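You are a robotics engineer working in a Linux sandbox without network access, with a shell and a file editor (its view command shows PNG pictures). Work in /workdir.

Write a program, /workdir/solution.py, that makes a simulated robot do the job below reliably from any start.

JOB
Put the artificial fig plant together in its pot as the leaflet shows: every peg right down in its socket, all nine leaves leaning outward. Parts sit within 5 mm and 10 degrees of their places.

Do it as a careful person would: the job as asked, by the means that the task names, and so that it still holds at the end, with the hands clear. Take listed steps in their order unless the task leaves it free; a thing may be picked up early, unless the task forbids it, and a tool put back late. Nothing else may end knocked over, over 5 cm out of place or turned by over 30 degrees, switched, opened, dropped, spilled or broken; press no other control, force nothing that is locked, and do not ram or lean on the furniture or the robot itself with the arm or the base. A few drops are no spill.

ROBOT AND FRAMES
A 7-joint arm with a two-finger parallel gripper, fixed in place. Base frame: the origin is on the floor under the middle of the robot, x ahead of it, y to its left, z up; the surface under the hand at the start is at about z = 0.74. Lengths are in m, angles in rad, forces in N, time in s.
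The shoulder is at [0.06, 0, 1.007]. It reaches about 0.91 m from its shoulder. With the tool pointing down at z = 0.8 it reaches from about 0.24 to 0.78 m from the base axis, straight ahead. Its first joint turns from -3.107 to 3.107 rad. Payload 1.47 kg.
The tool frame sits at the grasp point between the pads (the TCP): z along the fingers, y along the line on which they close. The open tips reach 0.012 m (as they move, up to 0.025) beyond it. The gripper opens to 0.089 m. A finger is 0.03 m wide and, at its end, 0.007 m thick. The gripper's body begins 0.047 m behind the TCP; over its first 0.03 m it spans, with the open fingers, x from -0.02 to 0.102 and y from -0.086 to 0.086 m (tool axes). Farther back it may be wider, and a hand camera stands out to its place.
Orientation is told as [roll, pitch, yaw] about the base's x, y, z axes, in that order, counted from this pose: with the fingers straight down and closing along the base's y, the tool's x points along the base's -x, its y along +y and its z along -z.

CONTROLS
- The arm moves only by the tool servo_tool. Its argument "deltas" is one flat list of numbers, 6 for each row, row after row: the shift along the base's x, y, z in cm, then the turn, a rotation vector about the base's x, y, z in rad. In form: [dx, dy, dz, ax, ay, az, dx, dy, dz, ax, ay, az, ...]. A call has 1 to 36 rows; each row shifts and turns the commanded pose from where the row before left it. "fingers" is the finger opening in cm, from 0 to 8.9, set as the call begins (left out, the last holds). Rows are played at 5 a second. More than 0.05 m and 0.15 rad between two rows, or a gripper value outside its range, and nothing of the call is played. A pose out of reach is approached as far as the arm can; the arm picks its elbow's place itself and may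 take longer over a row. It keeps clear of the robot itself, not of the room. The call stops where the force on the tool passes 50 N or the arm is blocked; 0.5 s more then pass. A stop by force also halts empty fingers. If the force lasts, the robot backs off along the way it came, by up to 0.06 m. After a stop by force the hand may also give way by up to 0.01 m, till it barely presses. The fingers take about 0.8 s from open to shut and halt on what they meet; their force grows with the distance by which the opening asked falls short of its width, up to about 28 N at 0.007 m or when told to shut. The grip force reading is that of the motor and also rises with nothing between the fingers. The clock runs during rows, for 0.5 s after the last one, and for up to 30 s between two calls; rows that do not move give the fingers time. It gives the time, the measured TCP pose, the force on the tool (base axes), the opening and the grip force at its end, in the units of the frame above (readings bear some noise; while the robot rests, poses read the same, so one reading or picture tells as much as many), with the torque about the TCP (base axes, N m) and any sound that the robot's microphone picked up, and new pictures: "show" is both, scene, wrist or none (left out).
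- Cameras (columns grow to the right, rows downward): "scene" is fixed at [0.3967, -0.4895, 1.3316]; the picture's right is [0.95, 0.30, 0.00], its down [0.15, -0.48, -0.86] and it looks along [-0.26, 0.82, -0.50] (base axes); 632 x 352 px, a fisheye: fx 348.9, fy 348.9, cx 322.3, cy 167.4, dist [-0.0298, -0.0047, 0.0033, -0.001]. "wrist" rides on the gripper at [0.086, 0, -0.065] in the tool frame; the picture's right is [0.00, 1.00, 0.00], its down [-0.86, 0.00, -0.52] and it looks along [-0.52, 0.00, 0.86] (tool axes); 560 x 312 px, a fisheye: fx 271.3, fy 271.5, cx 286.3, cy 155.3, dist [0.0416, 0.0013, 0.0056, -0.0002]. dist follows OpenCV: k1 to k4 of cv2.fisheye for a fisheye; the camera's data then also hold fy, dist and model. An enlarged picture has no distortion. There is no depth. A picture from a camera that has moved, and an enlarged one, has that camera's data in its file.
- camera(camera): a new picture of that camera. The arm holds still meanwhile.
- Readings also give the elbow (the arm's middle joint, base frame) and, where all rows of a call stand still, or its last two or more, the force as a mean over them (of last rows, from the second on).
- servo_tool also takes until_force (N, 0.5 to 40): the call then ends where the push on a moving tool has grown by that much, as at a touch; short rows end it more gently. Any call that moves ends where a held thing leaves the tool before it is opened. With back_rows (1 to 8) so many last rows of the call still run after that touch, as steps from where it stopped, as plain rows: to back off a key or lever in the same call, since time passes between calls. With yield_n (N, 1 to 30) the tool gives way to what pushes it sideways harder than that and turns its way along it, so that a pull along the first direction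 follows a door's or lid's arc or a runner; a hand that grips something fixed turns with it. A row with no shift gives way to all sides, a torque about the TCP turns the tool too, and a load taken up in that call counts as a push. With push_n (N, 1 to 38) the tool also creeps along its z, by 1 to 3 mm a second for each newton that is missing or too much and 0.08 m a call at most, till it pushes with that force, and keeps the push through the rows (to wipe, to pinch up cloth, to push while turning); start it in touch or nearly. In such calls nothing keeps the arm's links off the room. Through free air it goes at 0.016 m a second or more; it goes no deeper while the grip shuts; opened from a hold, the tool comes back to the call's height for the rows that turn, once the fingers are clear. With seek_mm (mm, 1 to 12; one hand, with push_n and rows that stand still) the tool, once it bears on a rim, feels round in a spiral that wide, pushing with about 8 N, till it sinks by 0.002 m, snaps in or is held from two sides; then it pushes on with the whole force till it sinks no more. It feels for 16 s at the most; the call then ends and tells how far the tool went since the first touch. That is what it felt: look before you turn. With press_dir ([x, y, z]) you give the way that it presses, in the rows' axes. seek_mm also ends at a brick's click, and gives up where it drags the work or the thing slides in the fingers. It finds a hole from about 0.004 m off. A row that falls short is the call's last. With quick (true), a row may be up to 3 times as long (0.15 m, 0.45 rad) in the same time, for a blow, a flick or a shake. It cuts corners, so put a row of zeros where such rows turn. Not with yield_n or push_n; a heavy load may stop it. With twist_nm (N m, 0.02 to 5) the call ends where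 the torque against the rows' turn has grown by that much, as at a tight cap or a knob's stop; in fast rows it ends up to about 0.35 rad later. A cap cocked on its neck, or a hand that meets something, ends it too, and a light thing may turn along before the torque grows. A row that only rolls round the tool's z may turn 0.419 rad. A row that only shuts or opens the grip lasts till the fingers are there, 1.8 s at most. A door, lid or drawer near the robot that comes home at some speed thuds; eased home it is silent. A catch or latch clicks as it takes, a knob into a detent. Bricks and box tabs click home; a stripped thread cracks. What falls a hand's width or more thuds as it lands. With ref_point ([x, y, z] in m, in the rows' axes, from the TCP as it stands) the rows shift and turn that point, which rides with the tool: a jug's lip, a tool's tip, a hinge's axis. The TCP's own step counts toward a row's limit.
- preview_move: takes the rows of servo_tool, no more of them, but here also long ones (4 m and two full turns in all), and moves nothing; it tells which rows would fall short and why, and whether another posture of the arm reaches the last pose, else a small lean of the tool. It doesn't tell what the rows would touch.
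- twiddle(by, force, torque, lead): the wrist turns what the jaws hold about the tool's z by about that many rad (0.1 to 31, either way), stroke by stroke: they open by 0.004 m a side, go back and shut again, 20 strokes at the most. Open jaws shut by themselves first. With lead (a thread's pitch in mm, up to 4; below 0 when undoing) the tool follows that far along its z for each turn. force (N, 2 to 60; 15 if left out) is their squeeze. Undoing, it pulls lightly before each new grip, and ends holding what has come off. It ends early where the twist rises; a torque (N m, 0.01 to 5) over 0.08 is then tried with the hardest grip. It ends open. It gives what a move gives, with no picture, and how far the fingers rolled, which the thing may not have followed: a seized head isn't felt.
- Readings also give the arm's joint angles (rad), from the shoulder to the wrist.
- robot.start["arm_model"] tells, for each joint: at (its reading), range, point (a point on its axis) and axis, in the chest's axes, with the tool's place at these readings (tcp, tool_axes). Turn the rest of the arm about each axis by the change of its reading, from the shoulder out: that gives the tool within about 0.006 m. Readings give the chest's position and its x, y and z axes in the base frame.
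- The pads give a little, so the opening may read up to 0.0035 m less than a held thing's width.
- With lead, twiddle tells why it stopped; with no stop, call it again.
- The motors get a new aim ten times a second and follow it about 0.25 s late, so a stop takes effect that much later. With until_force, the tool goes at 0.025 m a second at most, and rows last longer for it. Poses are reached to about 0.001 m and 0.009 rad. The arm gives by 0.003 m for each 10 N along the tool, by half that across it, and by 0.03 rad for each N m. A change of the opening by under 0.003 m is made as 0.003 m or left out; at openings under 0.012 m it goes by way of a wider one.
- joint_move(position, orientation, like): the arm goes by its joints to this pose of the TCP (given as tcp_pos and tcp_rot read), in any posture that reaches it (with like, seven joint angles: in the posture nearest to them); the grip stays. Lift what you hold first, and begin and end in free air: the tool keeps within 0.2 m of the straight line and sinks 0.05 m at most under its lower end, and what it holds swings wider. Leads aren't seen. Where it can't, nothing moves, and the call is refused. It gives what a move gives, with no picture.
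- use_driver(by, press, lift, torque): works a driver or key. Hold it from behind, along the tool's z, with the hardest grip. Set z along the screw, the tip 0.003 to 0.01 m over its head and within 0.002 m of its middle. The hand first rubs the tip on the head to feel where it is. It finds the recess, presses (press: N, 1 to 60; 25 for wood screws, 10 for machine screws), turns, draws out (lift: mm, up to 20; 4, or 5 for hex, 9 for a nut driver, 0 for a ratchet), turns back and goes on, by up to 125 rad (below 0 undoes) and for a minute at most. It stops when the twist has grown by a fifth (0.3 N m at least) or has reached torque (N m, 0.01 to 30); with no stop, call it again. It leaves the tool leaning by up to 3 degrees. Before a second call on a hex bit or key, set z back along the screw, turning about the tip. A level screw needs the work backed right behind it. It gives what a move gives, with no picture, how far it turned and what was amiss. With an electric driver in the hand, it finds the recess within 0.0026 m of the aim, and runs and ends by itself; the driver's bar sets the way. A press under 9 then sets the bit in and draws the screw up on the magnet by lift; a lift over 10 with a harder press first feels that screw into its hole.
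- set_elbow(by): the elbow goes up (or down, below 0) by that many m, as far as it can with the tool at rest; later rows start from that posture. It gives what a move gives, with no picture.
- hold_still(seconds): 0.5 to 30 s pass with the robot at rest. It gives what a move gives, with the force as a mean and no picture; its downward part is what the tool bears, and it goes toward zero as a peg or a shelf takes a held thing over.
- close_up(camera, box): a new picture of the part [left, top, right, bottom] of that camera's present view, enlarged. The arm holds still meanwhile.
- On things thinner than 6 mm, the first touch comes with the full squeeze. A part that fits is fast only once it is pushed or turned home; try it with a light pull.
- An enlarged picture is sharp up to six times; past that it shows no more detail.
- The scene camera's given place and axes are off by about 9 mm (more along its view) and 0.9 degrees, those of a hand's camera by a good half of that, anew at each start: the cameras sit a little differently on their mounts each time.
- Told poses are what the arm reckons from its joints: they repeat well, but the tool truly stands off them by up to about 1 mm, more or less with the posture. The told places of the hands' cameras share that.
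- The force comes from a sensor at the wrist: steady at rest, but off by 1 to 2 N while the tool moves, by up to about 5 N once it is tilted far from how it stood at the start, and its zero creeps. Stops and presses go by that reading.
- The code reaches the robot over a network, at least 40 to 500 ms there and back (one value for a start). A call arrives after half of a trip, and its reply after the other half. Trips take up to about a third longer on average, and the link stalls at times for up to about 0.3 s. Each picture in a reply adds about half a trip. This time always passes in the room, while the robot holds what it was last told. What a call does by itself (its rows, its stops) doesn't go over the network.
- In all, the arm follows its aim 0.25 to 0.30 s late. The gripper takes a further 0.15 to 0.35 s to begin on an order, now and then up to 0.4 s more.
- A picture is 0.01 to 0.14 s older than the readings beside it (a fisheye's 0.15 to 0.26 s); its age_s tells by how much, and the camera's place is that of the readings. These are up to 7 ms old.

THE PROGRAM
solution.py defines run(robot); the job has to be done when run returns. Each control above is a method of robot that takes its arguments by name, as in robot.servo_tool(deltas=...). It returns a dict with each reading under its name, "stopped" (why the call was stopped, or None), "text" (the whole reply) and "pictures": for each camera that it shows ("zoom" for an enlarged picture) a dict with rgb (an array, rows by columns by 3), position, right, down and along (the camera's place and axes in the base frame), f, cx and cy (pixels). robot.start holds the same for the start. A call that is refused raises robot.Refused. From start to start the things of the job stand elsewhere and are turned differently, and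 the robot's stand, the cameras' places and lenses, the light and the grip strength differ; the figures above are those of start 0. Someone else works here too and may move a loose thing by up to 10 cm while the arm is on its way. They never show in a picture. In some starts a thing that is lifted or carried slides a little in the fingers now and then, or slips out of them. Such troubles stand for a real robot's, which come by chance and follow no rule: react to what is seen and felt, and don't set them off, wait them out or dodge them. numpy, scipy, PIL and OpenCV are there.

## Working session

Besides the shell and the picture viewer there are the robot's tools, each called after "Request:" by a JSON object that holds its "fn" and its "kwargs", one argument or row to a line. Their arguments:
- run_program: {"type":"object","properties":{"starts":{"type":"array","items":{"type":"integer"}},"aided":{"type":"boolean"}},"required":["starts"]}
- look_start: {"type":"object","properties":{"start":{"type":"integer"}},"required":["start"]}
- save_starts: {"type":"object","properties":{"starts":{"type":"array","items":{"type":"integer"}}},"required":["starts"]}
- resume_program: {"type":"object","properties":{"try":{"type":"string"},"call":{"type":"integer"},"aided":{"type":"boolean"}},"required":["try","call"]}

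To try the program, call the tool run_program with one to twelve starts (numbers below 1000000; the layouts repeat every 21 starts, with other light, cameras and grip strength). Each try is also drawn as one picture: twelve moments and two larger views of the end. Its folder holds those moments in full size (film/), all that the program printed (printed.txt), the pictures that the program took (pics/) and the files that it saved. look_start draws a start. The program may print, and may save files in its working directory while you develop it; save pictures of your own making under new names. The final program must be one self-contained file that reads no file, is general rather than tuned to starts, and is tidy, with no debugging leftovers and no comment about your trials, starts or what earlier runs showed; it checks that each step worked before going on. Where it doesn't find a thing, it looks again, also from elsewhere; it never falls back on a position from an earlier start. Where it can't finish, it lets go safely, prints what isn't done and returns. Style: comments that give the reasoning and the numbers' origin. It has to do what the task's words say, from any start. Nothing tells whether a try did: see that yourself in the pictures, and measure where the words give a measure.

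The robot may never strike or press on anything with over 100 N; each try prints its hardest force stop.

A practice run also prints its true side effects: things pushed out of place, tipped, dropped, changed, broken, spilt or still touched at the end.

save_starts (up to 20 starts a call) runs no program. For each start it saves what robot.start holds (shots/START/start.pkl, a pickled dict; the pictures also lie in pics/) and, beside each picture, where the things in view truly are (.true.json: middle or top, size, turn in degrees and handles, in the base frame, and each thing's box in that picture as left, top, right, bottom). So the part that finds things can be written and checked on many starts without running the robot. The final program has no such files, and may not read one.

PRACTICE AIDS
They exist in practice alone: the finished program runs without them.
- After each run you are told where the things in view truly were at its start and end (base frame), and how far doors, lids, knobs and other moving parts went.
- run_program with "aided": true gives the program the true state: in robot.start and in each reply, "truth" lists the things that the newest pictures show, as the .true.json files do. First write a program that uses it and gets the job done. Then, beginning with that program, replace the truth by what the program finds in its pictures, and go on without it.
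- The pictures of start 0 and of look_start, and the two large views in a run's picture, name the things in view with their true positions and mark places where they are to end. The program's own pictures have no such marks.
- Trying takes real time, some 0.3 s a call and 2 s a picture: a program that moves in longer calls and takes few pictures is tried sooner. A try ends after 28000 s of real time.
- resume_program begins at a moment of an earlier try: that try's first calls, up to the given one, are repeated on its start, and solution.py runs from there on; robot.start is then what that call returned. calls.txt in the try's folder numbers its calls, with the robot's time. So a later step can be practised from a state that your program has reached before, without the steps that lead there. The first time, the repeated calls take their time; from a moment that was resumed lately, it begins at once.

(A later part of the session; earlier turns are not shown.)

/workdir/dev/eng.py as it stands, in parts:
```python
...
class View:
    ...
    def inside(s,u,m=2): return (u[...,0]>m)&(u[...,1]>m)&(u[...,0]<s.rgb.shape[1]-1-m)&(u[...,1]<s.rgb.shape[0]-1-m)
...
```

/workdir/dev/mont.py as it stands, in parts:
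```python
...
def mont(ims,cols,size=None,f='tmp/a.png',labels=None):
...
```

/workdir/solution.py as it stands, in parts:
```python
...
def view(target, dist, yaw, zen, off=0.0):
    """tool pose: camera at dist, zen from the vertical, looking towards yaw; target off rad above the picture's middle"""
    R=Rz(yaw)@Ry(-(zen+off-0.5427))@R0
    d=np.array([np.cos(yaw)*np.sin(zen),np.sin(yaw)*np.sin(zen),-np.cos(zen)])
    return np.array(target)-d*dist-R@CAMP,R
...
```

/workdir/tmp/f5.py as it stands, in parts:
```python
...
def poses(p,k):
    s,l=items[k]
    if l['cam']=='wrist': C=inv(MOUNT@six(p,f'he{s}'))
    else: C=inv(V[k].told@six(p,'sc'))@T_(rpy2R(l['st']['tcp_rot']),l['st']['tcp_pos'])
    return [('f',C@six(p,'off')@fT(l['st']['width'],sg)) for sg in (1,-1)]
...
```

View /workdir/tmp/a.png

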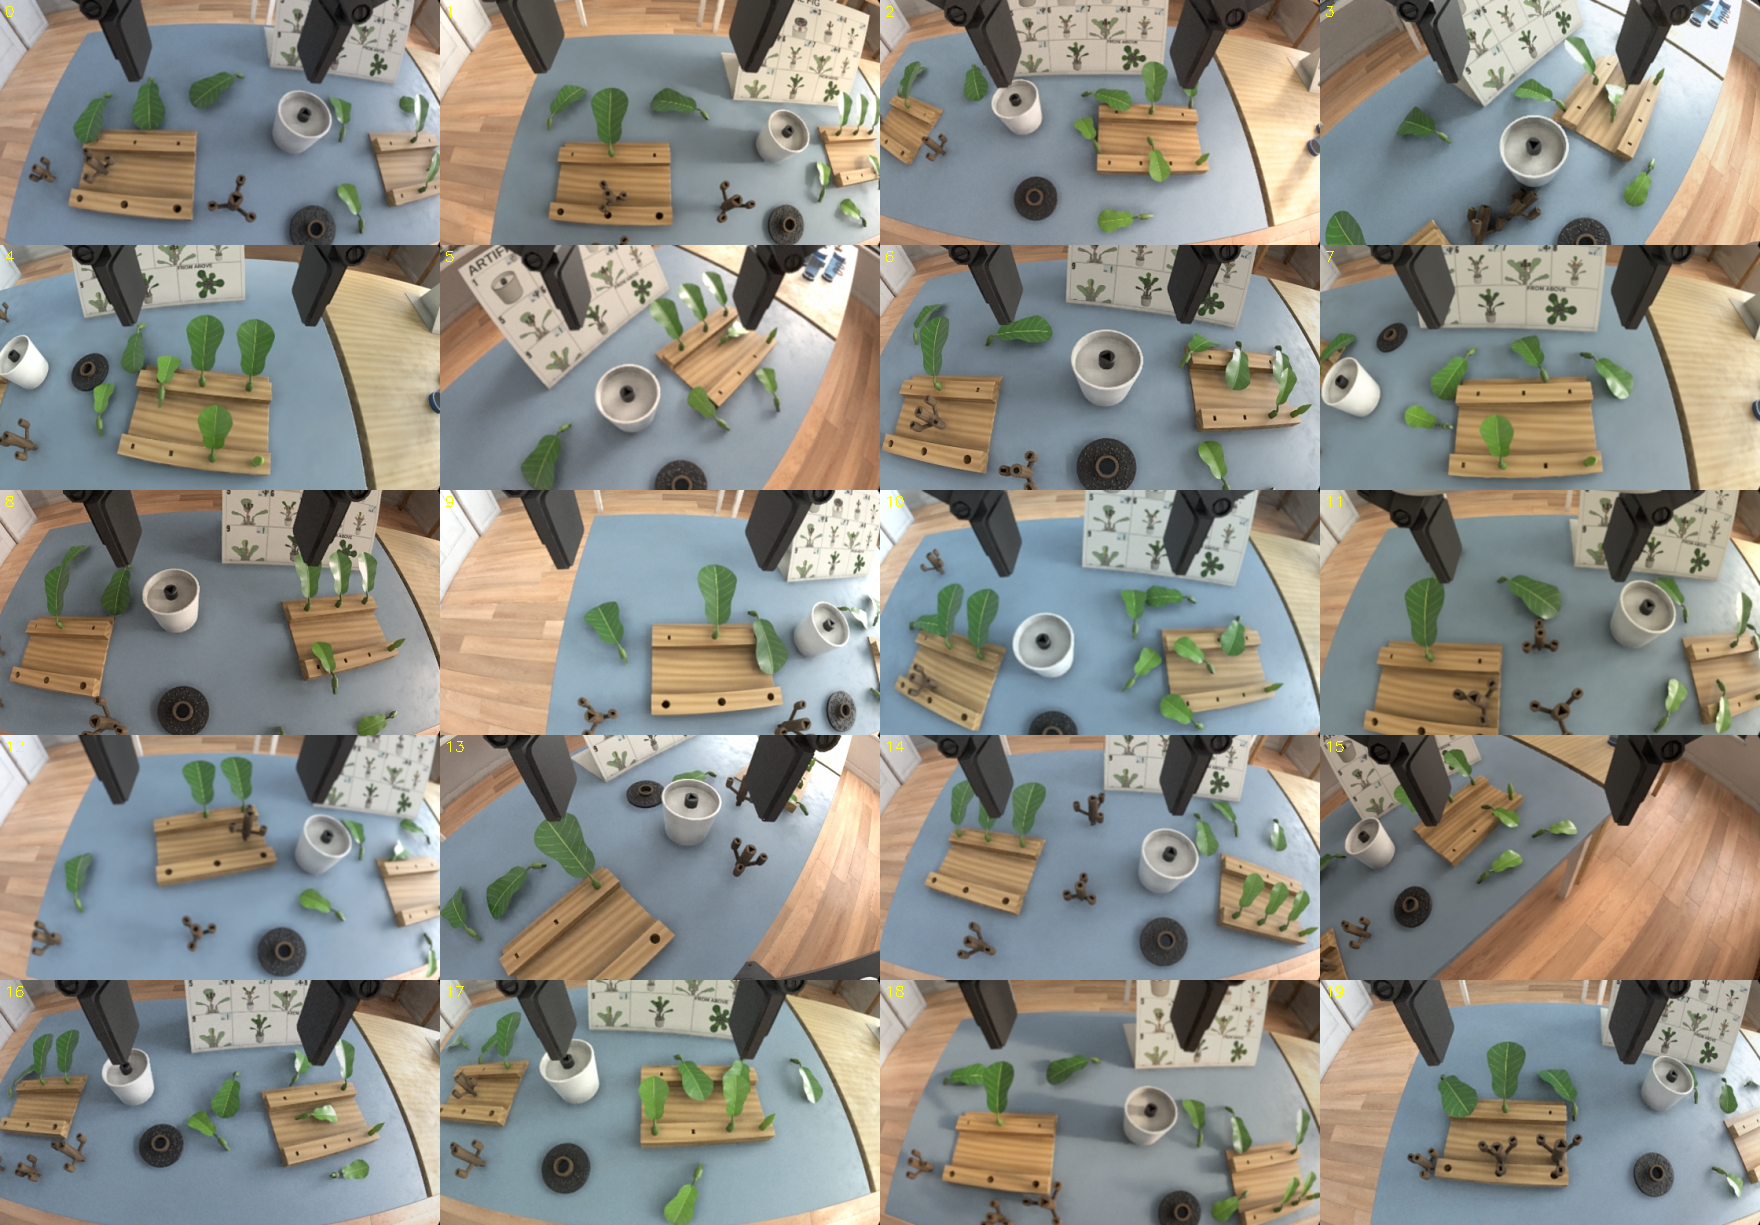

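```bash
mkdir -p /workdir/src; cd /workdir; cat > src/a_geom.py <<'E'
import cv2
import numpy as np
from scipy import ndimage
from scipy.spatial import cKDTree
from scipy.spatial.transform import Rotation

MM = 1e-3
DEG = np.pi / 180
UP = np.array([0.0, 0.0, 1.0])
DOWN = np.diag([-1.0, 1.0, -1.0])  # the tool's axes at roll = pitch = yaw = 0


# ---------------------------------------------------------------- rigid motions (4 x 4 matrices, metres)

def pose(R=np.eye(3), p=(0, 0, 0)):
    T = np.eye(4)
    T[:3, :3], T[:3, 3] = R, p
    return T


def rot(vector):
    return cv2.Rodrigues(np.asarray(vector, float))[0]


def rotvec(R):
    return Rotation.from_matrix(R).as_rotvec()


def shift(x=0.0, y=0.0, z=0.0):
    return pose(p=(x, y, z))


def turn(x=0.0, y=0.0, z=0.0):
    return pose(rot((x, y, z)))


def twist(six):
    return pose(rot(six[3:]), six[:3])


def inv(T):
    return pose(T[:3, :3].T, -T[:3, :3].T @ T[:3, 3])


def apply(T, X):
    return X @ T[:3, :3].T + T[:3, 3]


def norm(v):
    return np.linalg.norm(v, axis=-1)


def unit(v):
    return v / (norm(v)[..., None] + 1e-18)


def wrap(angle):
    return (angle + np.pi) % (2 * np.pi) - np.pi


def bearing(v):
    return np.arctan2(v[1], v[0])


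def apart(A, B):
    """Distance and angle between two poses."""
    return norm(A[:3, 3] - B[:3, 3]), norm(rotvec(A[:3, :3] @ B[:3, :3].T))


def lean(T):
    """Angle between a pose's z and the vertical."""
    return np.arccos(np.clip(T[2, 2], -1, 1))


# ---------------------------------------------------------------- meshes (built in millimetres)
# A piece is a grid of points: rings one after another (closed), or an open sheet.

def circle(r, n=24):
    a = np.arange(n) * 2 * np.pi / n
    return r * np.c_[np.cos(a), np.sin(a)]


def polygon(corners, n=24):
    c = np.array(corners, float)
    f = np.arange(n // len(c))[:, None] / (n // len(c))
    return np.concatenate([a + (b - a) * f for a, b in zip(c, np.roll(c, -1, 0))])


def oblong(a, b, n=24):
    return np.roll(polygon([(a / 2, b / 2), (-a / 2, b / 2), (-a / 2, -b / 2), (a / 2, -b / 2)], n), n // 8, 0)


def loft(rings, T=np.eye(4)):
    return apply(T, np.array([np.c_[xy, np.full(len(xy), z)] for xy, z in rings])), True


def lathe(profile, n=24):
    return loft([(circle(max(r, 0.01), n), z) for r, z in profile])


def prism(xy, z0, z1, T=np.eye(4)):
    middle = xy.mean(0) + (xy - xy.mean(0)) * 0.001
    return loft([(middle, z0), (xy, z0), (xy, z1), (middle, z1)], T)


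def block(x0, x1, y0, y1, z0, z1):
    return prism(np.array([(x0, y0), (x1, y0), (x1, y1), (x0, y1)], float), z0, z1)


def tube(path, n=12):
    """A round bar along points (x, z, radius) of the xz plane."""
    path = np.array(path, float)
    c = circle(1, n)
    rings = [np.c_[x + r * c[:, 0] * tz, r * c[:, 1], z - r * c[:, 0] * tx]
             for (x, z, r), (tx, tz) in zip(path, unit(np.gradient(path[:, :2], axis=0)))]
    ends = [g.mean(0) + (g - g.mean(0)) * 0.01 for g in (rings[0], rings[-1])]
    return np.array(ends[:1] + rings + ends[1:]), True


class Shape:
    """A mesh that can tell its outline as seen from any point, and give points spread over its surface."""

    def __init__(self, pieces):
        tris, edges, normals, tri_piece, edge_piece = [], [], [], [], []
        for k, (G, closed) in enumerate(pieces):
            G = (np.concatenate([G, G[:, :1]], 1) if closed else G) * MM
            a, b, c, d = G[:-1, :-1], G[:-1, 1:], G[1:, 1:], G[1:, :-1]
            tris += [np.stack([a, b, c], 2).reshape(-1, 3, 3), np.stack([a, c, d], 2).reshape(-1, 3, 3)]
            tri_piece += [k] * (2 * len(tris[-1]))
            n = unit(np.cross(c - a, d - b))
            rows = np.concatenate([n[:1] * 0, n, n[:1] * 0])
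            cols = np.concatenate([n[:, -1:], n] if closed else [n[:, :1] * 0, n, n[:, :1] * 0], 1)
            m = cols.shape[1] - 1
            for A, B, n1, n2 in ((G[:, :-1], G[:, 1:], rows[:-1], rows[1:]),
                                 (G[:-1, :m], G[1:, :m], cols[:, :-1], cols[:, 1:])):
                edges.append(np.stack([A, B], 2).reshape(-1, 2, 3))
                normals.append(np.stack([n1, n2], 2).reshape(-1, 2, 3))
                edge_piece += [k] * len(edges[-1])
        self.tris, self.edges, self.normals = map(np.concatenate, (tris, edges, normals))
        self.tri_piece, self.edge_piece = np.array(tri_piece), np.array(edge_piece)
        sheet = np.array([not closed for _, closed in pieces])
        self.two_sided = sheet[self.tri_piece]
        self.tri_normal = np.cross(self.tris[:, 1] - self.tris[:, 0], self.tris[:, 2] - self.tris[:, 0])
        border = (norm(self.normals) == 0).any(1)
        self.rim = border & sheet[self.edge_piece]
        self.crease = ((self.normals[:, 0] * self.normals[:, 1]).sum(1) < 0.6) & ~border & ~sheet[self.edge_piece]
        self.usable = np.ones(len(self.edges), bool)
        self.corners = np.unique(self.tris.reshape(-1, 3).round(5), axis=0)
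        self.middle = (self.corners.min(0) + self.corners.max(0)) / 2
        self.radius = norm(self.corners - self.middle).max()
        self.clouds = {}

    def facing(self, eye):
        return self.tris[(((eye - self.tris[:, 0]) * self.tri_normal).sum(1) > 1e-10) | self.two_sided]

    def outline(self, eye, count):
        """Evenly spaced points on silhouettes and creases: places, directions, silhouette or not, piece."""
        side = np.einsum('ijk,ik->ij', self.normals, eye - self.edges.mean(1))
        silhouette = (side[:, 0] * side[:, 1] < 0) | self.rim
        i = np.flatnonzero((silhouette | self.crease & (side > 0).any(1)) & self.usable)
        step = self.edges[i, 1] - self.edges[i, 0]
        ends = np.cumsum(norm(step))
        t = (np.arange(count) + 0.5) * ends[-1] / count
        j = np.searchsorted(ends, t)
        along = unit(step[j])
        return self.edges[i[j], 1] - along * (ends[j] - t)[:, None], along, silhouette[i[j]], self.edge_piece[i[j]]

    def cloud(self, gap, without=()):
        """Surface points about `gap` apart, leaving out the pieces named."""
        if (gap, without) not in self.clouds:
            tris = self.tris[~np.isin(self.tri_piece, without)]
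            cuts = np.ceil(norm(tris - np.roll(tris, 1, 1)).max(1) / gap).astype(int) + 1
            points = []
            for n in np.unique(cuts):
                share = np.array([(i, j, n - i - j) for i in range(n + 1) for j in range(n + 1 - i)]) / n
                points.append((share @ tris[cuts == n]).reshape(-1, 3))
            self.clouds[gap, without] = thinned(np.concatenate(points), gap)
        return self.clouds[gap, without]


def thinned(X, gap):
    cell = np.round(X / gap).astype(np.int64)
    return X[np.unique((cell[:, 0] * 8192 + cell[:, 1]) * 8192 + cell[:, 2], return_index=True)[1]]


# ---------------------------------------------------------------- the kit
# Sizes in mm, measured by fitting these meshes to enlarged pictures from several sides. A part's origin is the
# shoulder over its peg and z is the peg's axis; x points to a corner of a three-sided key, or to a leaf's blade.

SIZES = ('large', 'medium', 'small')
LENGTHS = ('long', 'medium', 'short')
POT_RIM, POT_FLOOR, POT_BOSS = 87.5, 71.4, 88.5
TRUNK_HEIGHT = (64.5, 56.0, 47.45)
TRUNK_RADIUS = (10.38, 9.65, 8.94)
CUP_RADIUS = (35.0, 30.0, 25.0)  # how far the three leaf cups stand from the trunk's axis
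CUP_BEARING = (60, 0, 60)        # the keys make the tiers alternate
CUP_BELOW_TOP = 16.0
TRUNK_PEG, LEAF_PEG, BUD_PEG = 19.4, 14.9, 17.0
COLLAR_RADIUS, COLLAR_HEIGHT = 6.15, 13.95
PLATE, RAIL = 5.0, 26.0          # heights of a stem holder's floor and of its two rails


def trunk_shape(k):
    """Pieces: body, peg, then cup and branch three times."""
    H, r = TRUNK_HEIGHT[k], TRUNK_RADIUS[k]
    hole = (polygon(circle(8.68, 3)), polygon(circle(7.38, 3)), circle(4.1))[k]
    flat, corner = ((4.76, 7.04), (4.18, 6.13), (3.56, 5.25))[k]
    half = (2 * flat - corner) / np.sqrt(3)
    key = np.concatenate([np.array([[corner, -half], [corner, half]]) @ rot(UP * 120 * j * DEG)[:2, :2].T
                          for j in range(3)])
    pieces = [loft([(circle(0.01), 0), (circle(r - 0.9), 0), (circle(r - 0.3), 0.6), (circle(r), H - 0.6),
                    (circle(r - 0.6), H), (hole, H), (hole, H - 20), (hole * 0.001, H - 20)]),
              loft([(key * 0.001, -TRUNK_PEG), (key * 0.84, -TRUNK_PEG), (key, 1.2 - TRUNK_PEG), (key, 0)])]
    z, slot = H - CUP_BELOW_TOP, oblong(8.2, 5.2)
    cup = loft([(circle(0.01), z - 21.1), (circle(6.2), z - 21.1), (circle(7.42), z - 15.6), (circle(7.42), z - 0.6),
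                (circle(6.82), z), (slot, z), (slot, z - 15), (slot * 0.001, z - 15)], shift(CUP_RADIUS[k]))
    branch = tube([(6, (12.3, 5.4, 5.2)[k], 3.77), (CUP_RADIUS[k] - 2, (28, 19.5, 10.9)[k], 3.77)])
    for j in range(3):
        T = turn(z=(CUP_BEARING[k] + 120 * j) * DEG)
        pieces += [(apply(T, cup[0]), True), (apply(T, branch[0]), True)]
    return Shape(pieces)


def blade_grid(k):
    """Right edge, midrib and left edge of a blade at 17 stations. The midrib's slope falls evenly along it."""
    first, last, length, width = ((43.3, 12.9, 118, 76.3), (55.2, 25.1, 93.9, 60.8), (65.3, 35.45, 69.9, 45.3))[k]
    s = np.array([0, 3, 8, 14, 21, 28, 35, 43, 51, 59, 67, 75, 82, 89, 94, 98, 100]) / 100
    half = np.array([41, 287, 492, 581, 649, 640, 636, 722, 838, 924, 981, 979, 882, 755, 536, 310, 57]) * width / 2000
    curl = np.array([3, 61, 122, 129, 104, 98, 132, 175, 153, 132, 191, 236, 177, 106, 78, 49, 10]) * width / 2000
    slope = (first + (last - first) * s) * DEG
    t = np.c_[np.cos(slope), np.sin(slope)]
    rib = (9.78, 25.88) + np.r_[[[0, 0]], np.cumsum((t[1:] + t[:-1]) / 2 * np.diff(s)[:, None], 0)] * length
    edge = rib + np.c_[-t[:, 1], t[:, 0]] * curl[:, None]
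    return np.stack([np.c_[xz[:, 0], side * half, xz[:, 1]] for side, xz in ((-1, edge), (0, rib), (1, edge))], 1)


def leaf_shape(k):
    """Pieces: collar, peg, stalk, blade."""
    blade, peg = blade_grid(k), oblong(8, 5, 8)
    end = blade[2, 1]
    return Shape([lathe([(0, 0), (COLLAR_RADIUS, 0), (COLLAR_RADIUS, COLLAR_HEIGHT), (2.92, 18.06), (0, 18.06)]),
                  loft([(peg * 0.001, -LEAF_PEG), (oblong(6, 3.76, 8), -LEAF_PEG), (peg, 1.32 - LEAF_PEG), (peg, 0)]),
                  tube([(0.26, 17.6, 2.54), (1.09, 20.63, 2.45), (3.05, 22.2, 2.35), (9.81, 25.91, 1.91),
                        (end[0] + 0.5, end[2] - 1.3, 1.45)]),
                  (blade, False)])


def bud_shape():
    """Pieces: collar with bud, peg."""
    return Shape([lathe([(0, 0), (6.5, 0), (6.5, 12.4), (5, 15.4), (5.63, 18), (6.96, 22), (7.35, 26), (7.11, 31),
                         (5.93, 37), (4.05, 44), (1.98, 50), (0.3, 54.6)]),
                  lathe([(0, -BUD_PEG), (3.2, -BUD_PEG), (3.9, 1 - BUD_PEG), (3.9, 0)])])


def pot_shape():
    """Pieces: pot, boss. The origin is on the table."""
    hole = polygon(circle(9.79, 3))
    return Shape([lathe([(0, 0), (42.7, 0), (52.07, POT_RIM - 1), (51.07, POT_RIM), (48.46, POT_RIM),
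                         (48, POT_RIM - 1), (47, POT_FLOOR), (1, POT_FLOOR)], 48),
                  loft([(circle(11.93), POT_FLOOR), (circle(11.93), POT_BOSS - 1.1), (circle(10.83), POT_BOSS),
                        (hole, POT_BOSS), (hole, POT_BOSS - 17), (hole * 0.001, POT_BOSS - 17)])])


def gravel_shape():
    """Pieces: collar, disc. The origin is on its underside."""
    return Shape([lathe([(17.05, 6), (17.05, 15.64), (12.67, 15.64), (12.67, 0)], 32),
                  lathe([(12.67, 0), (45.3, 0), (45.3, 6), (17.05, 6)], 48)])


def holder_shape():
    """x points from the near rail to the far one."""
    return Shape([block(-90, 90, -120, 120, 0, PLATE), block(-90, -56, -120, 120, PLATE, RAIL),
                  block(33, 67, -120, 120, PLATE, RAIL)])


def leaflet_shape():
    """A tent card with its ridge along y."""
    return Shape([(np.array([[(x, -210, 0), (x, 210, 0)], [(0, -210, 265), (0, 210, 265)]], float), False)
                  for x in (-96, 96)])


# ---------------------------------------------------------------- the hand (mm, tool axes; measured in the same way)

def finger_shape():
    """Pad, plate and rib of the finger on the +y side; the origin is the middle of its tip's inner edge."""
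    def slab(half, z0, z1, r, y0, y1):
        arc = circle(r, 12)[:4]
        side = np.r_[arc[::-1] * (1, -1) + (half - r, z0 + r), arc + (half - r, z1 - r)]
        return prism(np.r_[side, side[::-1] * (-1, 1)], -y1, -y0, turn(x=np.pi / 2))

    shape = Shape([slab(14.7, -38.7, -1.35, 2.8, 0, 2.05), slab(15.95, -40, 0, 3.95, 2.05, 7),
                   block(-7.9, 7.9, 7, 13, -40, -10.3)])
    shape.usable = (shape.edge_piece == 0) | (shape.edges[:, :, 2].max(1) > -30 * MM)  # the rest runs into the links
    return shape


def tip_reach(opening):
    """How far the tips stand beyond the TCP: the fingers swing on links 55 mm long."""
    return (np.sqrt(55 ** 2 - (opening / 2 / MM - 8.94) ** 2) - 29.67) * MM


def hand_gaps(X, opening):
    """Distances of points (tool axes) from the fingers and from the rest of the hand; negative inside."""
    h, t = opening / 2 / MM, tip_reach(opening) / MM
    x, y, z = X[..., 0] / MM, np.abs(X[..., 1]) / MM, X[..., 2] / MM

    def box(x0, x1, y0, y1, z0, z1, r=0.0, x=x, z=z):
        a, c = np.maximum(x0 + r - x, x - x1 + r), np.maximum(z0 + r - z, z - z1 + r)
        d = np.hypot(np.maximum(a, 0), np.maximum(c, 0)) + np.minimum(np.maximum(a, c), 0) - r
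        b = np.maximum(y0 - y, y - y1)
        return np.hypot(np.maximum(d, 0), np.maximum(b, 0)) + np.minimum(np.maximum(d, b), 0)

    u, v = (x - 92) * 0.856 + (z + 79) * 0.517, (z + 79) * 0.856 - (x - 92) * 0.517  # the camera's own axes
    fingers = np.minimum.reduce([box(-14.7, 14.7, h, h + 4, t - 39, t - 1.3, 2.8),
                                 box(-16, 16, h + 2, h + 7, t - 45, t, 4), box(-8, 8, h + 7, h + 13, t - 45, t - 10)])
    rest = np.minimum.reduce([box(-15, 15, h + 2, h + 17, -70, t - 39), box(-9, 9, h, h + 33, -80, t - 50),  # links
                              box(-7, 7, h, min(h + 53, 87), -85, t - 58),
                              box(-20, 25, -51, 51, -80, -46), box(-30, 33, -51, 51, -120, -80),            # body
                              box(-42, 42, -53, 53, -260, -120), box(-58, 0, -18, 18, -117, -79),
                              box(-13, 13, -13, 13, -13, 13, x=u, z=v), box(-70, 0, -6, 6, -14, 0, x=u, z=v)])
    return fingers * MM, rest * MM


FINGER = finger_shape()


class Thing:
    """Something in the room: its kind, its size (0 to 2, where there are three), its mesh and its pose."""
    BUILD = dict(pot=pot_shape, gravel=gravel_shape, trunk=trunk_shape, leaf=leaf_shape, bud=bud_shape,
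                 holder=holder_shape, leaflet=leaflet_shape)
    shapes = {}

    def __init__(self, kind, size=None, T=None):
        if (kind, size) not in self.shapes:
            self.shapes[kind, size] = self.BUILD[kind](*(() if size is None else (size,)))
        self.kind, self.size, self.T = kind, size, T

    @property
    def shape(self):
        return self.shapes[self.kind, self.size]

    @property
    def name(self):
        if self.size is None:
            return 'gravel bed' if self.kind == 'gravel' else self.kind
        return '%s %s' % ((SIZES if self.kind == 'leaf' else LENGTHS)[self.size], self.kind)

    @property
    def middle(self):
        return apply(self.T, self.shape.middle)

    def at(self, T):
        return Thing(self.kind, self.size, T)

    def cloud(self, gap, without=()):
        return apply(self.T, self.shape.cloud(gap, without))
E
cat > src/b_sight.py <<'E'


# ---------------------------------------------------------------- pictures and outline fitting

# Where the wrist camera is said to sit on the tool. It is truly some millimetres off; see Hand.calibrate.
MOUNT = pose(rot((0, -31.13 * DEG, 0)) @ rot((0, 0, np.pi / 2)), (0.086, 0, -0.065))


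def sample(image, u):
    return cv2.remap(image, u[..., 0].astype(np.float32), u[..., 1].astype(np.float32), cv2.INTER_LINEAR,
                     borderMode=cv2.BORDER_REPLICATE)


class View:
    """A wrist picture with its lens, the camera's pose and the opening of the fingers that show in it."""

    def __init__(self, picture, opening, error):
        u, _, v = np.linalg.svd(np.array([picture['right'], picture['down'], picture['along']]).T)
        self.told = pose(u @ v, picture['position'])
        self.tool = self.told @ inv(MOUNT)
        self.T = self.told @ error
        self.opening = opening
        self.f = np.array([picture['f'], picture.get('fy', picture['f'])])
        self.centre = np.array([picture['cx'], picture['cy']])
        self.dist = picture.get('dist')
        self.rgb = np.asarray(picture['rgb'])[..., :3]
        self.size = np.array(self.rgb.shape[1::-1])
        # The square root gives edges in the shade about as much weight as those in the light.
        self.soft = cv2.GaussianBlur(np.sqrt(self.rgb.astype(np.float32) / 255), (0, 0), 0.8)

    def pixels(self, X):
        """Camera axes to pixels."""
        if self.dist is None:
            return X[..., :2] / np.maximum(X[..., 2:], 1e-4) * self.f + self.centre
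        r = np.hypot(X[..., 0], X[..., 1]) + 1e-12
        t = np.arctan2(r, X[..., 2])
        k, t2 = self.dist, t * t
        bent = t * (1 + t2 * (k[0] + t2 * (k[1] + t2 * (k[2] + t2 * k[3]))))
        return X[..., :2] * (bent / r)[..., None] * self.f + self.centre

    def project(self, X):
        return self.pixels(apply(inv(self.T), X))

    def shows(self, u, margin=3):
        return ((u > margin) & (u < self.size - 1 - margin)).all(-1)

    def fingers(self):
        """The poses of the two fingers in the tool's axes."""
        return [turn(z=a) @ shift(0, self.opening / 2, tip_reach(self.opening)) for a in (0, np.pi)]

    def screen(self, things):
        """Triangles (camera axes) of the fingers and of these things: what may stand in front of an edge."""
        placed = [(FINGER, self.tool @ F) for F in self.fingers()] + [(t.shape, t.T) for t in things]
        return np.concatenate([apply(inv(self.T) @ T, shape.facing(apply(inv(T), self.T[:3, 3])))
                               for shape, T in placed])


def hidden(X, tris):
    """Which points lie behind a triangle (all in camera axes)."""
    tris = tris[(tris[:, :, 2] > 0.003).all(1)]
    flat, spots = tris[..., :2] / tris[..., 2:], X[:, :2] / np.maximum(X[:, 2:], 1e-4)
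    tris = tris[((flat.max(1) >= spots.min(0)) & (flat.min(1) <= spots.max(0))).all(1)]
    a, b, c = tris[:, 0], tris[:, 1], tris[:, 2]
    normal = np.cross(b - a, c - a)
    depth = (normal * a).sum(1)
    rays = X.astype(np.float32)

    def along(v):
        return rays @ (v * np.sign(depth)[:, None]).astype(np.float32).T

    within = (along(np.cross(a, b)) > 0) & (along(np.cross(b, c)) > 0) & (along(np.cross(c, a)) > 0)
    nearly = (1 - 0.3 * MM / norm(X))[:, None].astype(np.float32)  # an edge does not hide itself
    return (within & (along(normal) * nearly > np.abs(depth).astype(np.float32))).any(1)


class Trace:
    """A mesh's visible outline in one view, with the picture's edges that lie across it within `reach`."""
    PEAKS = 5

    def __init__(self, view, shape, C, screen, reach, count):
        eye = inv(C)[:3, 3]
        points, along, silhouette, piece = shape.outline(eye, count)
        X = apply(C, points)
        keep = view.shows(view.pixels(X)) & (X[:, 2] > 0.01)
        if keep.any():
            keep[keep] = ~hidden(X[keep], np.concatenate([apply(C, shape.facing(eye)), screen]))
        self.view, self.points, self.silhouette, self.piece = view, points[keep], silhouette[keep], piece[keep]
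        if not keep.any():
            return
        X = X[keep]
        self.u = view.pixels(X)
        tangent = unit(view.pixels(X + along[keep] @ C[:3, :3].T * 1e-4) - self.u)
        self.normal = np.c_[-tangent[:, 1], tangent[:, 0]]
        self.pixel = norm(X) / view.f[0]  # metres per pixel
        span = int(np.clip(reach / np.median(self.pixel), 3, 90)) + 2
        s = np.arange(-span, span + 1.0)
        line = self.u[:, None] + self.normal[:, None] * s[:, None]
        profile = sum(sample(view.soft, line + tangent[:, None] * aside) for aside in (-1.5, 0, 1.5)) / 3
        slope = norm(profile[:, 2:] - profile[:, :-2])
        peak = np.where((slope[:, 1:-1] >= slope[:, :-2]) & (slope[:, 1:-1] > slope[:, 2:]), slope[:, 1:-1], 0)
        j = np.argsort(-peak, axis=1)[:, :self.PEAKS]
        a, b, c = (np.take_along_axis(slope, j + k, 1) for k in range(3))
        between = np.clip(0.5 * (a - c) / np.minimum(a - 2 * b + c, -1e-9), -1, 1)
        self.offset = (s[j + 2] + between) * self.pixel[:, None]
        # Grain gives slopes of about 0.01; a clear edge 0.04 and more.
        height = np.take_along_axis(peak, j, 1)
        self.weight = np.clip((height - 0.012) / 0.03, 0, 1) * (0.6 + 0.4 * np.minimum(height / 0.15, 1))

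    def hits(self):
        """For each point, whether an edge lies on it (to a pixel and the mesh's own 0.15 mm)."""
        return ((np.abs(self.offset) < self.pixel[:, None] + 0.15 * MM) & (self.weight > 0.1)).any(1)


def align(links, sigma, reach, starts=60, count=700):
    """Finds the parameters that lay meshes on the edges in pictures.

    links: (view, shape, place, screen), where place(x) gives the mesh's pose in the camera's axes.
    sigma: how far each parameter may be from zero. reach: how far an outline may be from its edge at first.
    Each round shares every outline point out among the edges near it and solves for x, with a narrowing
    sense of "near". The first round sets out from many guesses, as wood grain and veins make false edges.
    Returns x and the traces at x.
    """
    random = np.random.default_rng(0)
    sigma = np.asarray(sigma, float)
    x = np.zeros(len(sigma))
    reaches = [reach] + [r for r in (reach / 2, 2.5 * MM, 1 * MM) if r < 0.7 * reach and r <= max(reach / 2, MM)]
    for reach in reaches + [0]:
        traces = [(Trace(view, shape, place(x), screen, reach, count), place) for view, shape, place, screen in links]
        traces = [(t, place) for t, place in traces if len(t.points)]
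        if not traces or not reach:
            break
        J = np.concatenate([np.stack([
            ((t.view.pixels(apply(place(x + step), t.points)) - t.u) * t.normal).sum(1) * t.pixel * 1e3
            for step in np.diag(sigma) * 1e-3], 1) for t, place in traces])
        offset, weight, pixel = (np.concatenate([getattr(t, name) for t, _ in traces])
                                 for name in ('offset', 'weight', 'pixel'))
        floor = 0.5 * pixel + 0.05 * MM
        z = random.normal(size=(starts, len(x)))
        z *= np.minimum(1, 0.6 * reach / (np.sqrt(((z @ J.T) ** 2).mean(1)) + 1e-9))[:, None]
        z[0] = 0
        pairs = (J[:, :, None] * J[:, None]).reshape(len(J), -1)
        for near in np.geomspace(reach / (4 if starts > 1 else 2.5), reach / 12, 7):
            spread = np.maximum(near, floor)
            miss = (offset - (z @ J.T)[..., None]) / spread[:, None]
            share = weight * np.exp(-0.5 * np.minimum(miss * miss, 60))
            # Neighbouring points err together, so about one in ten counts as a measurement.
            trust = 0.1 / (share.sum(2) + 0.2) / (0.5 * spread + 0.5 * floor) ** 2
            A = ((trust * share.sum(2)) @ pairs).reshape(len(z), len(x), len(x)) + np.eye(len(x))
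            z = np.linalg.solve(A, ((trust * (share * offset).sum(2)) @ J - x / sigma)[..., None])[..., 0]
        score = share.max(2).sum(1) - 0.003 * len(J) * ((z + x / sigma) ** 2).sum(1)
        x = x + z[score.argmax()] * sigma
        starts = max(1, starts // 8)
    return x, [t for t, _ in traces]


def agreement(traces, pieces=None):
    """The share of the visible silhouette that lies on an edge; too little in sight counts as none."""
    hits = [t.hits()[t.silhouette & (True if pieces is None else np.isin(t.piece, pieces))] for t in traces]
    return sum(h.sum() for h in hits) / max(sum(map(len, hits)), 25)


def fit(thing, views, others, sigma, reach, pivot=None, **how):
    """Moves a thing's pose onto its outline in the views, and returns the agreement.

    sigma: shifts (mm) and turns (degrees) that are likely, along and about the axes of `pivot` (a pose in
    the thing's axes; its middle if left out).
    """
    pivot = pose(p=thing.shape.middle) if pivot is None else pivot
    before, after = thing.T @ pivot, inv(pivot)
    others = [t for t in others if t is not thing and t.T is not None]
    links = [(view, thing.shape, lambda x, C=inv(view.T) @ before: C @ twist(x) @ after,
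              view.screen([t for t in others if may_hide(t, thing, view)])) for view in views]
    x, thing.traces = align(links, np.multiply(sigma, [MM] * 3 + [DEG] * 3), reach, **how)
    thing.T = before @ twist(x) @ after
    return agreement(thing.traces)


def may_hide(front, back, view):
    a, b = front.middle - view.T[:3, 3], back.middle - view.T[:3, 3]
    nearest = b * np.clip(a @ b / (b @ b), 0, 1)
    return norm(a - nearest) < front.shape.radius + back.shape.radius
E
cat > dev/build.py <<'E'
import sys,glob
src=''.join(open(f).read() for f in sorted(glob.glob('/workdir/src/*.py')))
open('/workdir/dev/lib.py','w').write(src)
if len(sys.argv)>1:
    open('/workdir/solution.py','w').write(src+''.join('\n\n'+open(f).read() for f in sys.argv[1:] if f!='final'))
E
cat > dev/viz.py <<'E'
import numpy as np,cv2
def overlay(view,traces,z=1,flip=True):
    im=cv2.resize((255*(view.rgb/255.)**0.75).astype(np.uint8),None,fx=z,fy=z,interpolation=cv2.INTER_CUBIC)
    for t in traces:
        if t.view is view:
            for u,h in zip(t.u,t.hits()):
                x,y=np.round((u+0.5)*z-0.5).astype(int); im[y:y+2,x:x+2]=(255,255,0) if h else (255,0,0)
    return np.ascontiguousarray(im[::-1,::-1] if flip else im)
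E
cat > tmp/t1.py <<'E'
import sys,pickle,time; sys.path.insert(0,'dev')
from lib import *; from viz import *; from mont import mont
print(MOUNT.round(4)); ims=[]
for i in range(20):
    s=pickle.load(open(f'shots/{i}/start.pkl','rb')); v=View(s['pictures']['wrist'],s['width'],np.eye(4)); t0=time.time()
    links=[(v,FINGER,lambda x,F=F:inv(MOUNT@twist(x))@F,np.zeros((0,3,3))) for F in v.fingers()]
    x,tr=align(links,[6*MM]*3+[0.5*DEG]*3,0.014,starts=300,count=400)
    print(i,np.round(x/([MM]*3+[DEG]*3),2),round(agreement(tr),2),round(time.time()-t0,2)); ims.append(overlay(v,tr)[:130])
mont(ims,3)
E
python3 dev/build.py; python3 tmp/t1.py
```

```text
[[ 0.    -0.856 -0.517  0.086]
 [ 1.     0.     0.     0.   ]
 [ 0.    -0.517  0.856 -0.065]
 [ 0.     0.     0.     1.   ]]
0 [ 5.01  0.57 -5.55  0.26  0.43 -0.27] 0.87 0.16
1 [-4.42 -1.14 11.81  0.14 -0.14 -0.12] 0.79 0.13
2 [ 0.26  3.85 -3.32  0.14  0.   -0.39] 0.8 0.13
3 [ 3.63  1.27 -5.14  0.2   0.57 -0.28] 0.79 0.14
4 [ 1.96  0.12 -4.73  0.29  0.35 -0.07] 0.89 0.13
5 [ 4.02  1.56 -9.4   0.22  0.39  0.17] 0.83 0.13
6 [-0.44 -1.77 -5.61  0.    0.41  0.3 ] 0.89 0.13
7 [-1.9   3.26  3.5   0.38  0.32 -0.16] 0.87 0.14
8 [ 0.5  -2.43  0.5  -0.27  0.59  0.24] 0.84 0.15
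9 [ 5.57  1.49  8.4   0.1   0.12 -0.23] 0.81 0.14
10 [-1.55  2.46 -9.55  0.47  0.16  0.37] 0.92 0.13
11 [ -1.52   5.89 -10.95   0.43   0.06   0.21] 0.92 0.13
12 [ 2.32 -4.04  6.1   0.38 -0.06  0.31] 0.85 0.13
13 [ 3.18  5.3  12.7   0.08  0.2   0.1 ] 0.88 0.13
14 [-4.33  0.25 -4.9   0.2  -0.17  0.48] 0.89 0.14
15 [-4.02  5.87  0.77  0.19 -0.15 -0.07] 0.82 0.13
16 [ 1.75  3.29  5.14  0.03  0.06 -0.19] 0.86 0.12
17 [-2.23  0.3   0.68  0.31  0.48  0.24] 0.82 0.13
18 [-1.22 -3.77  2.7   0.44 -0.07 -0.76] 0.91 0.13
19 [-1.93  2.97  2.72  0.12  0.09  0.27] 0.87 0.13
```

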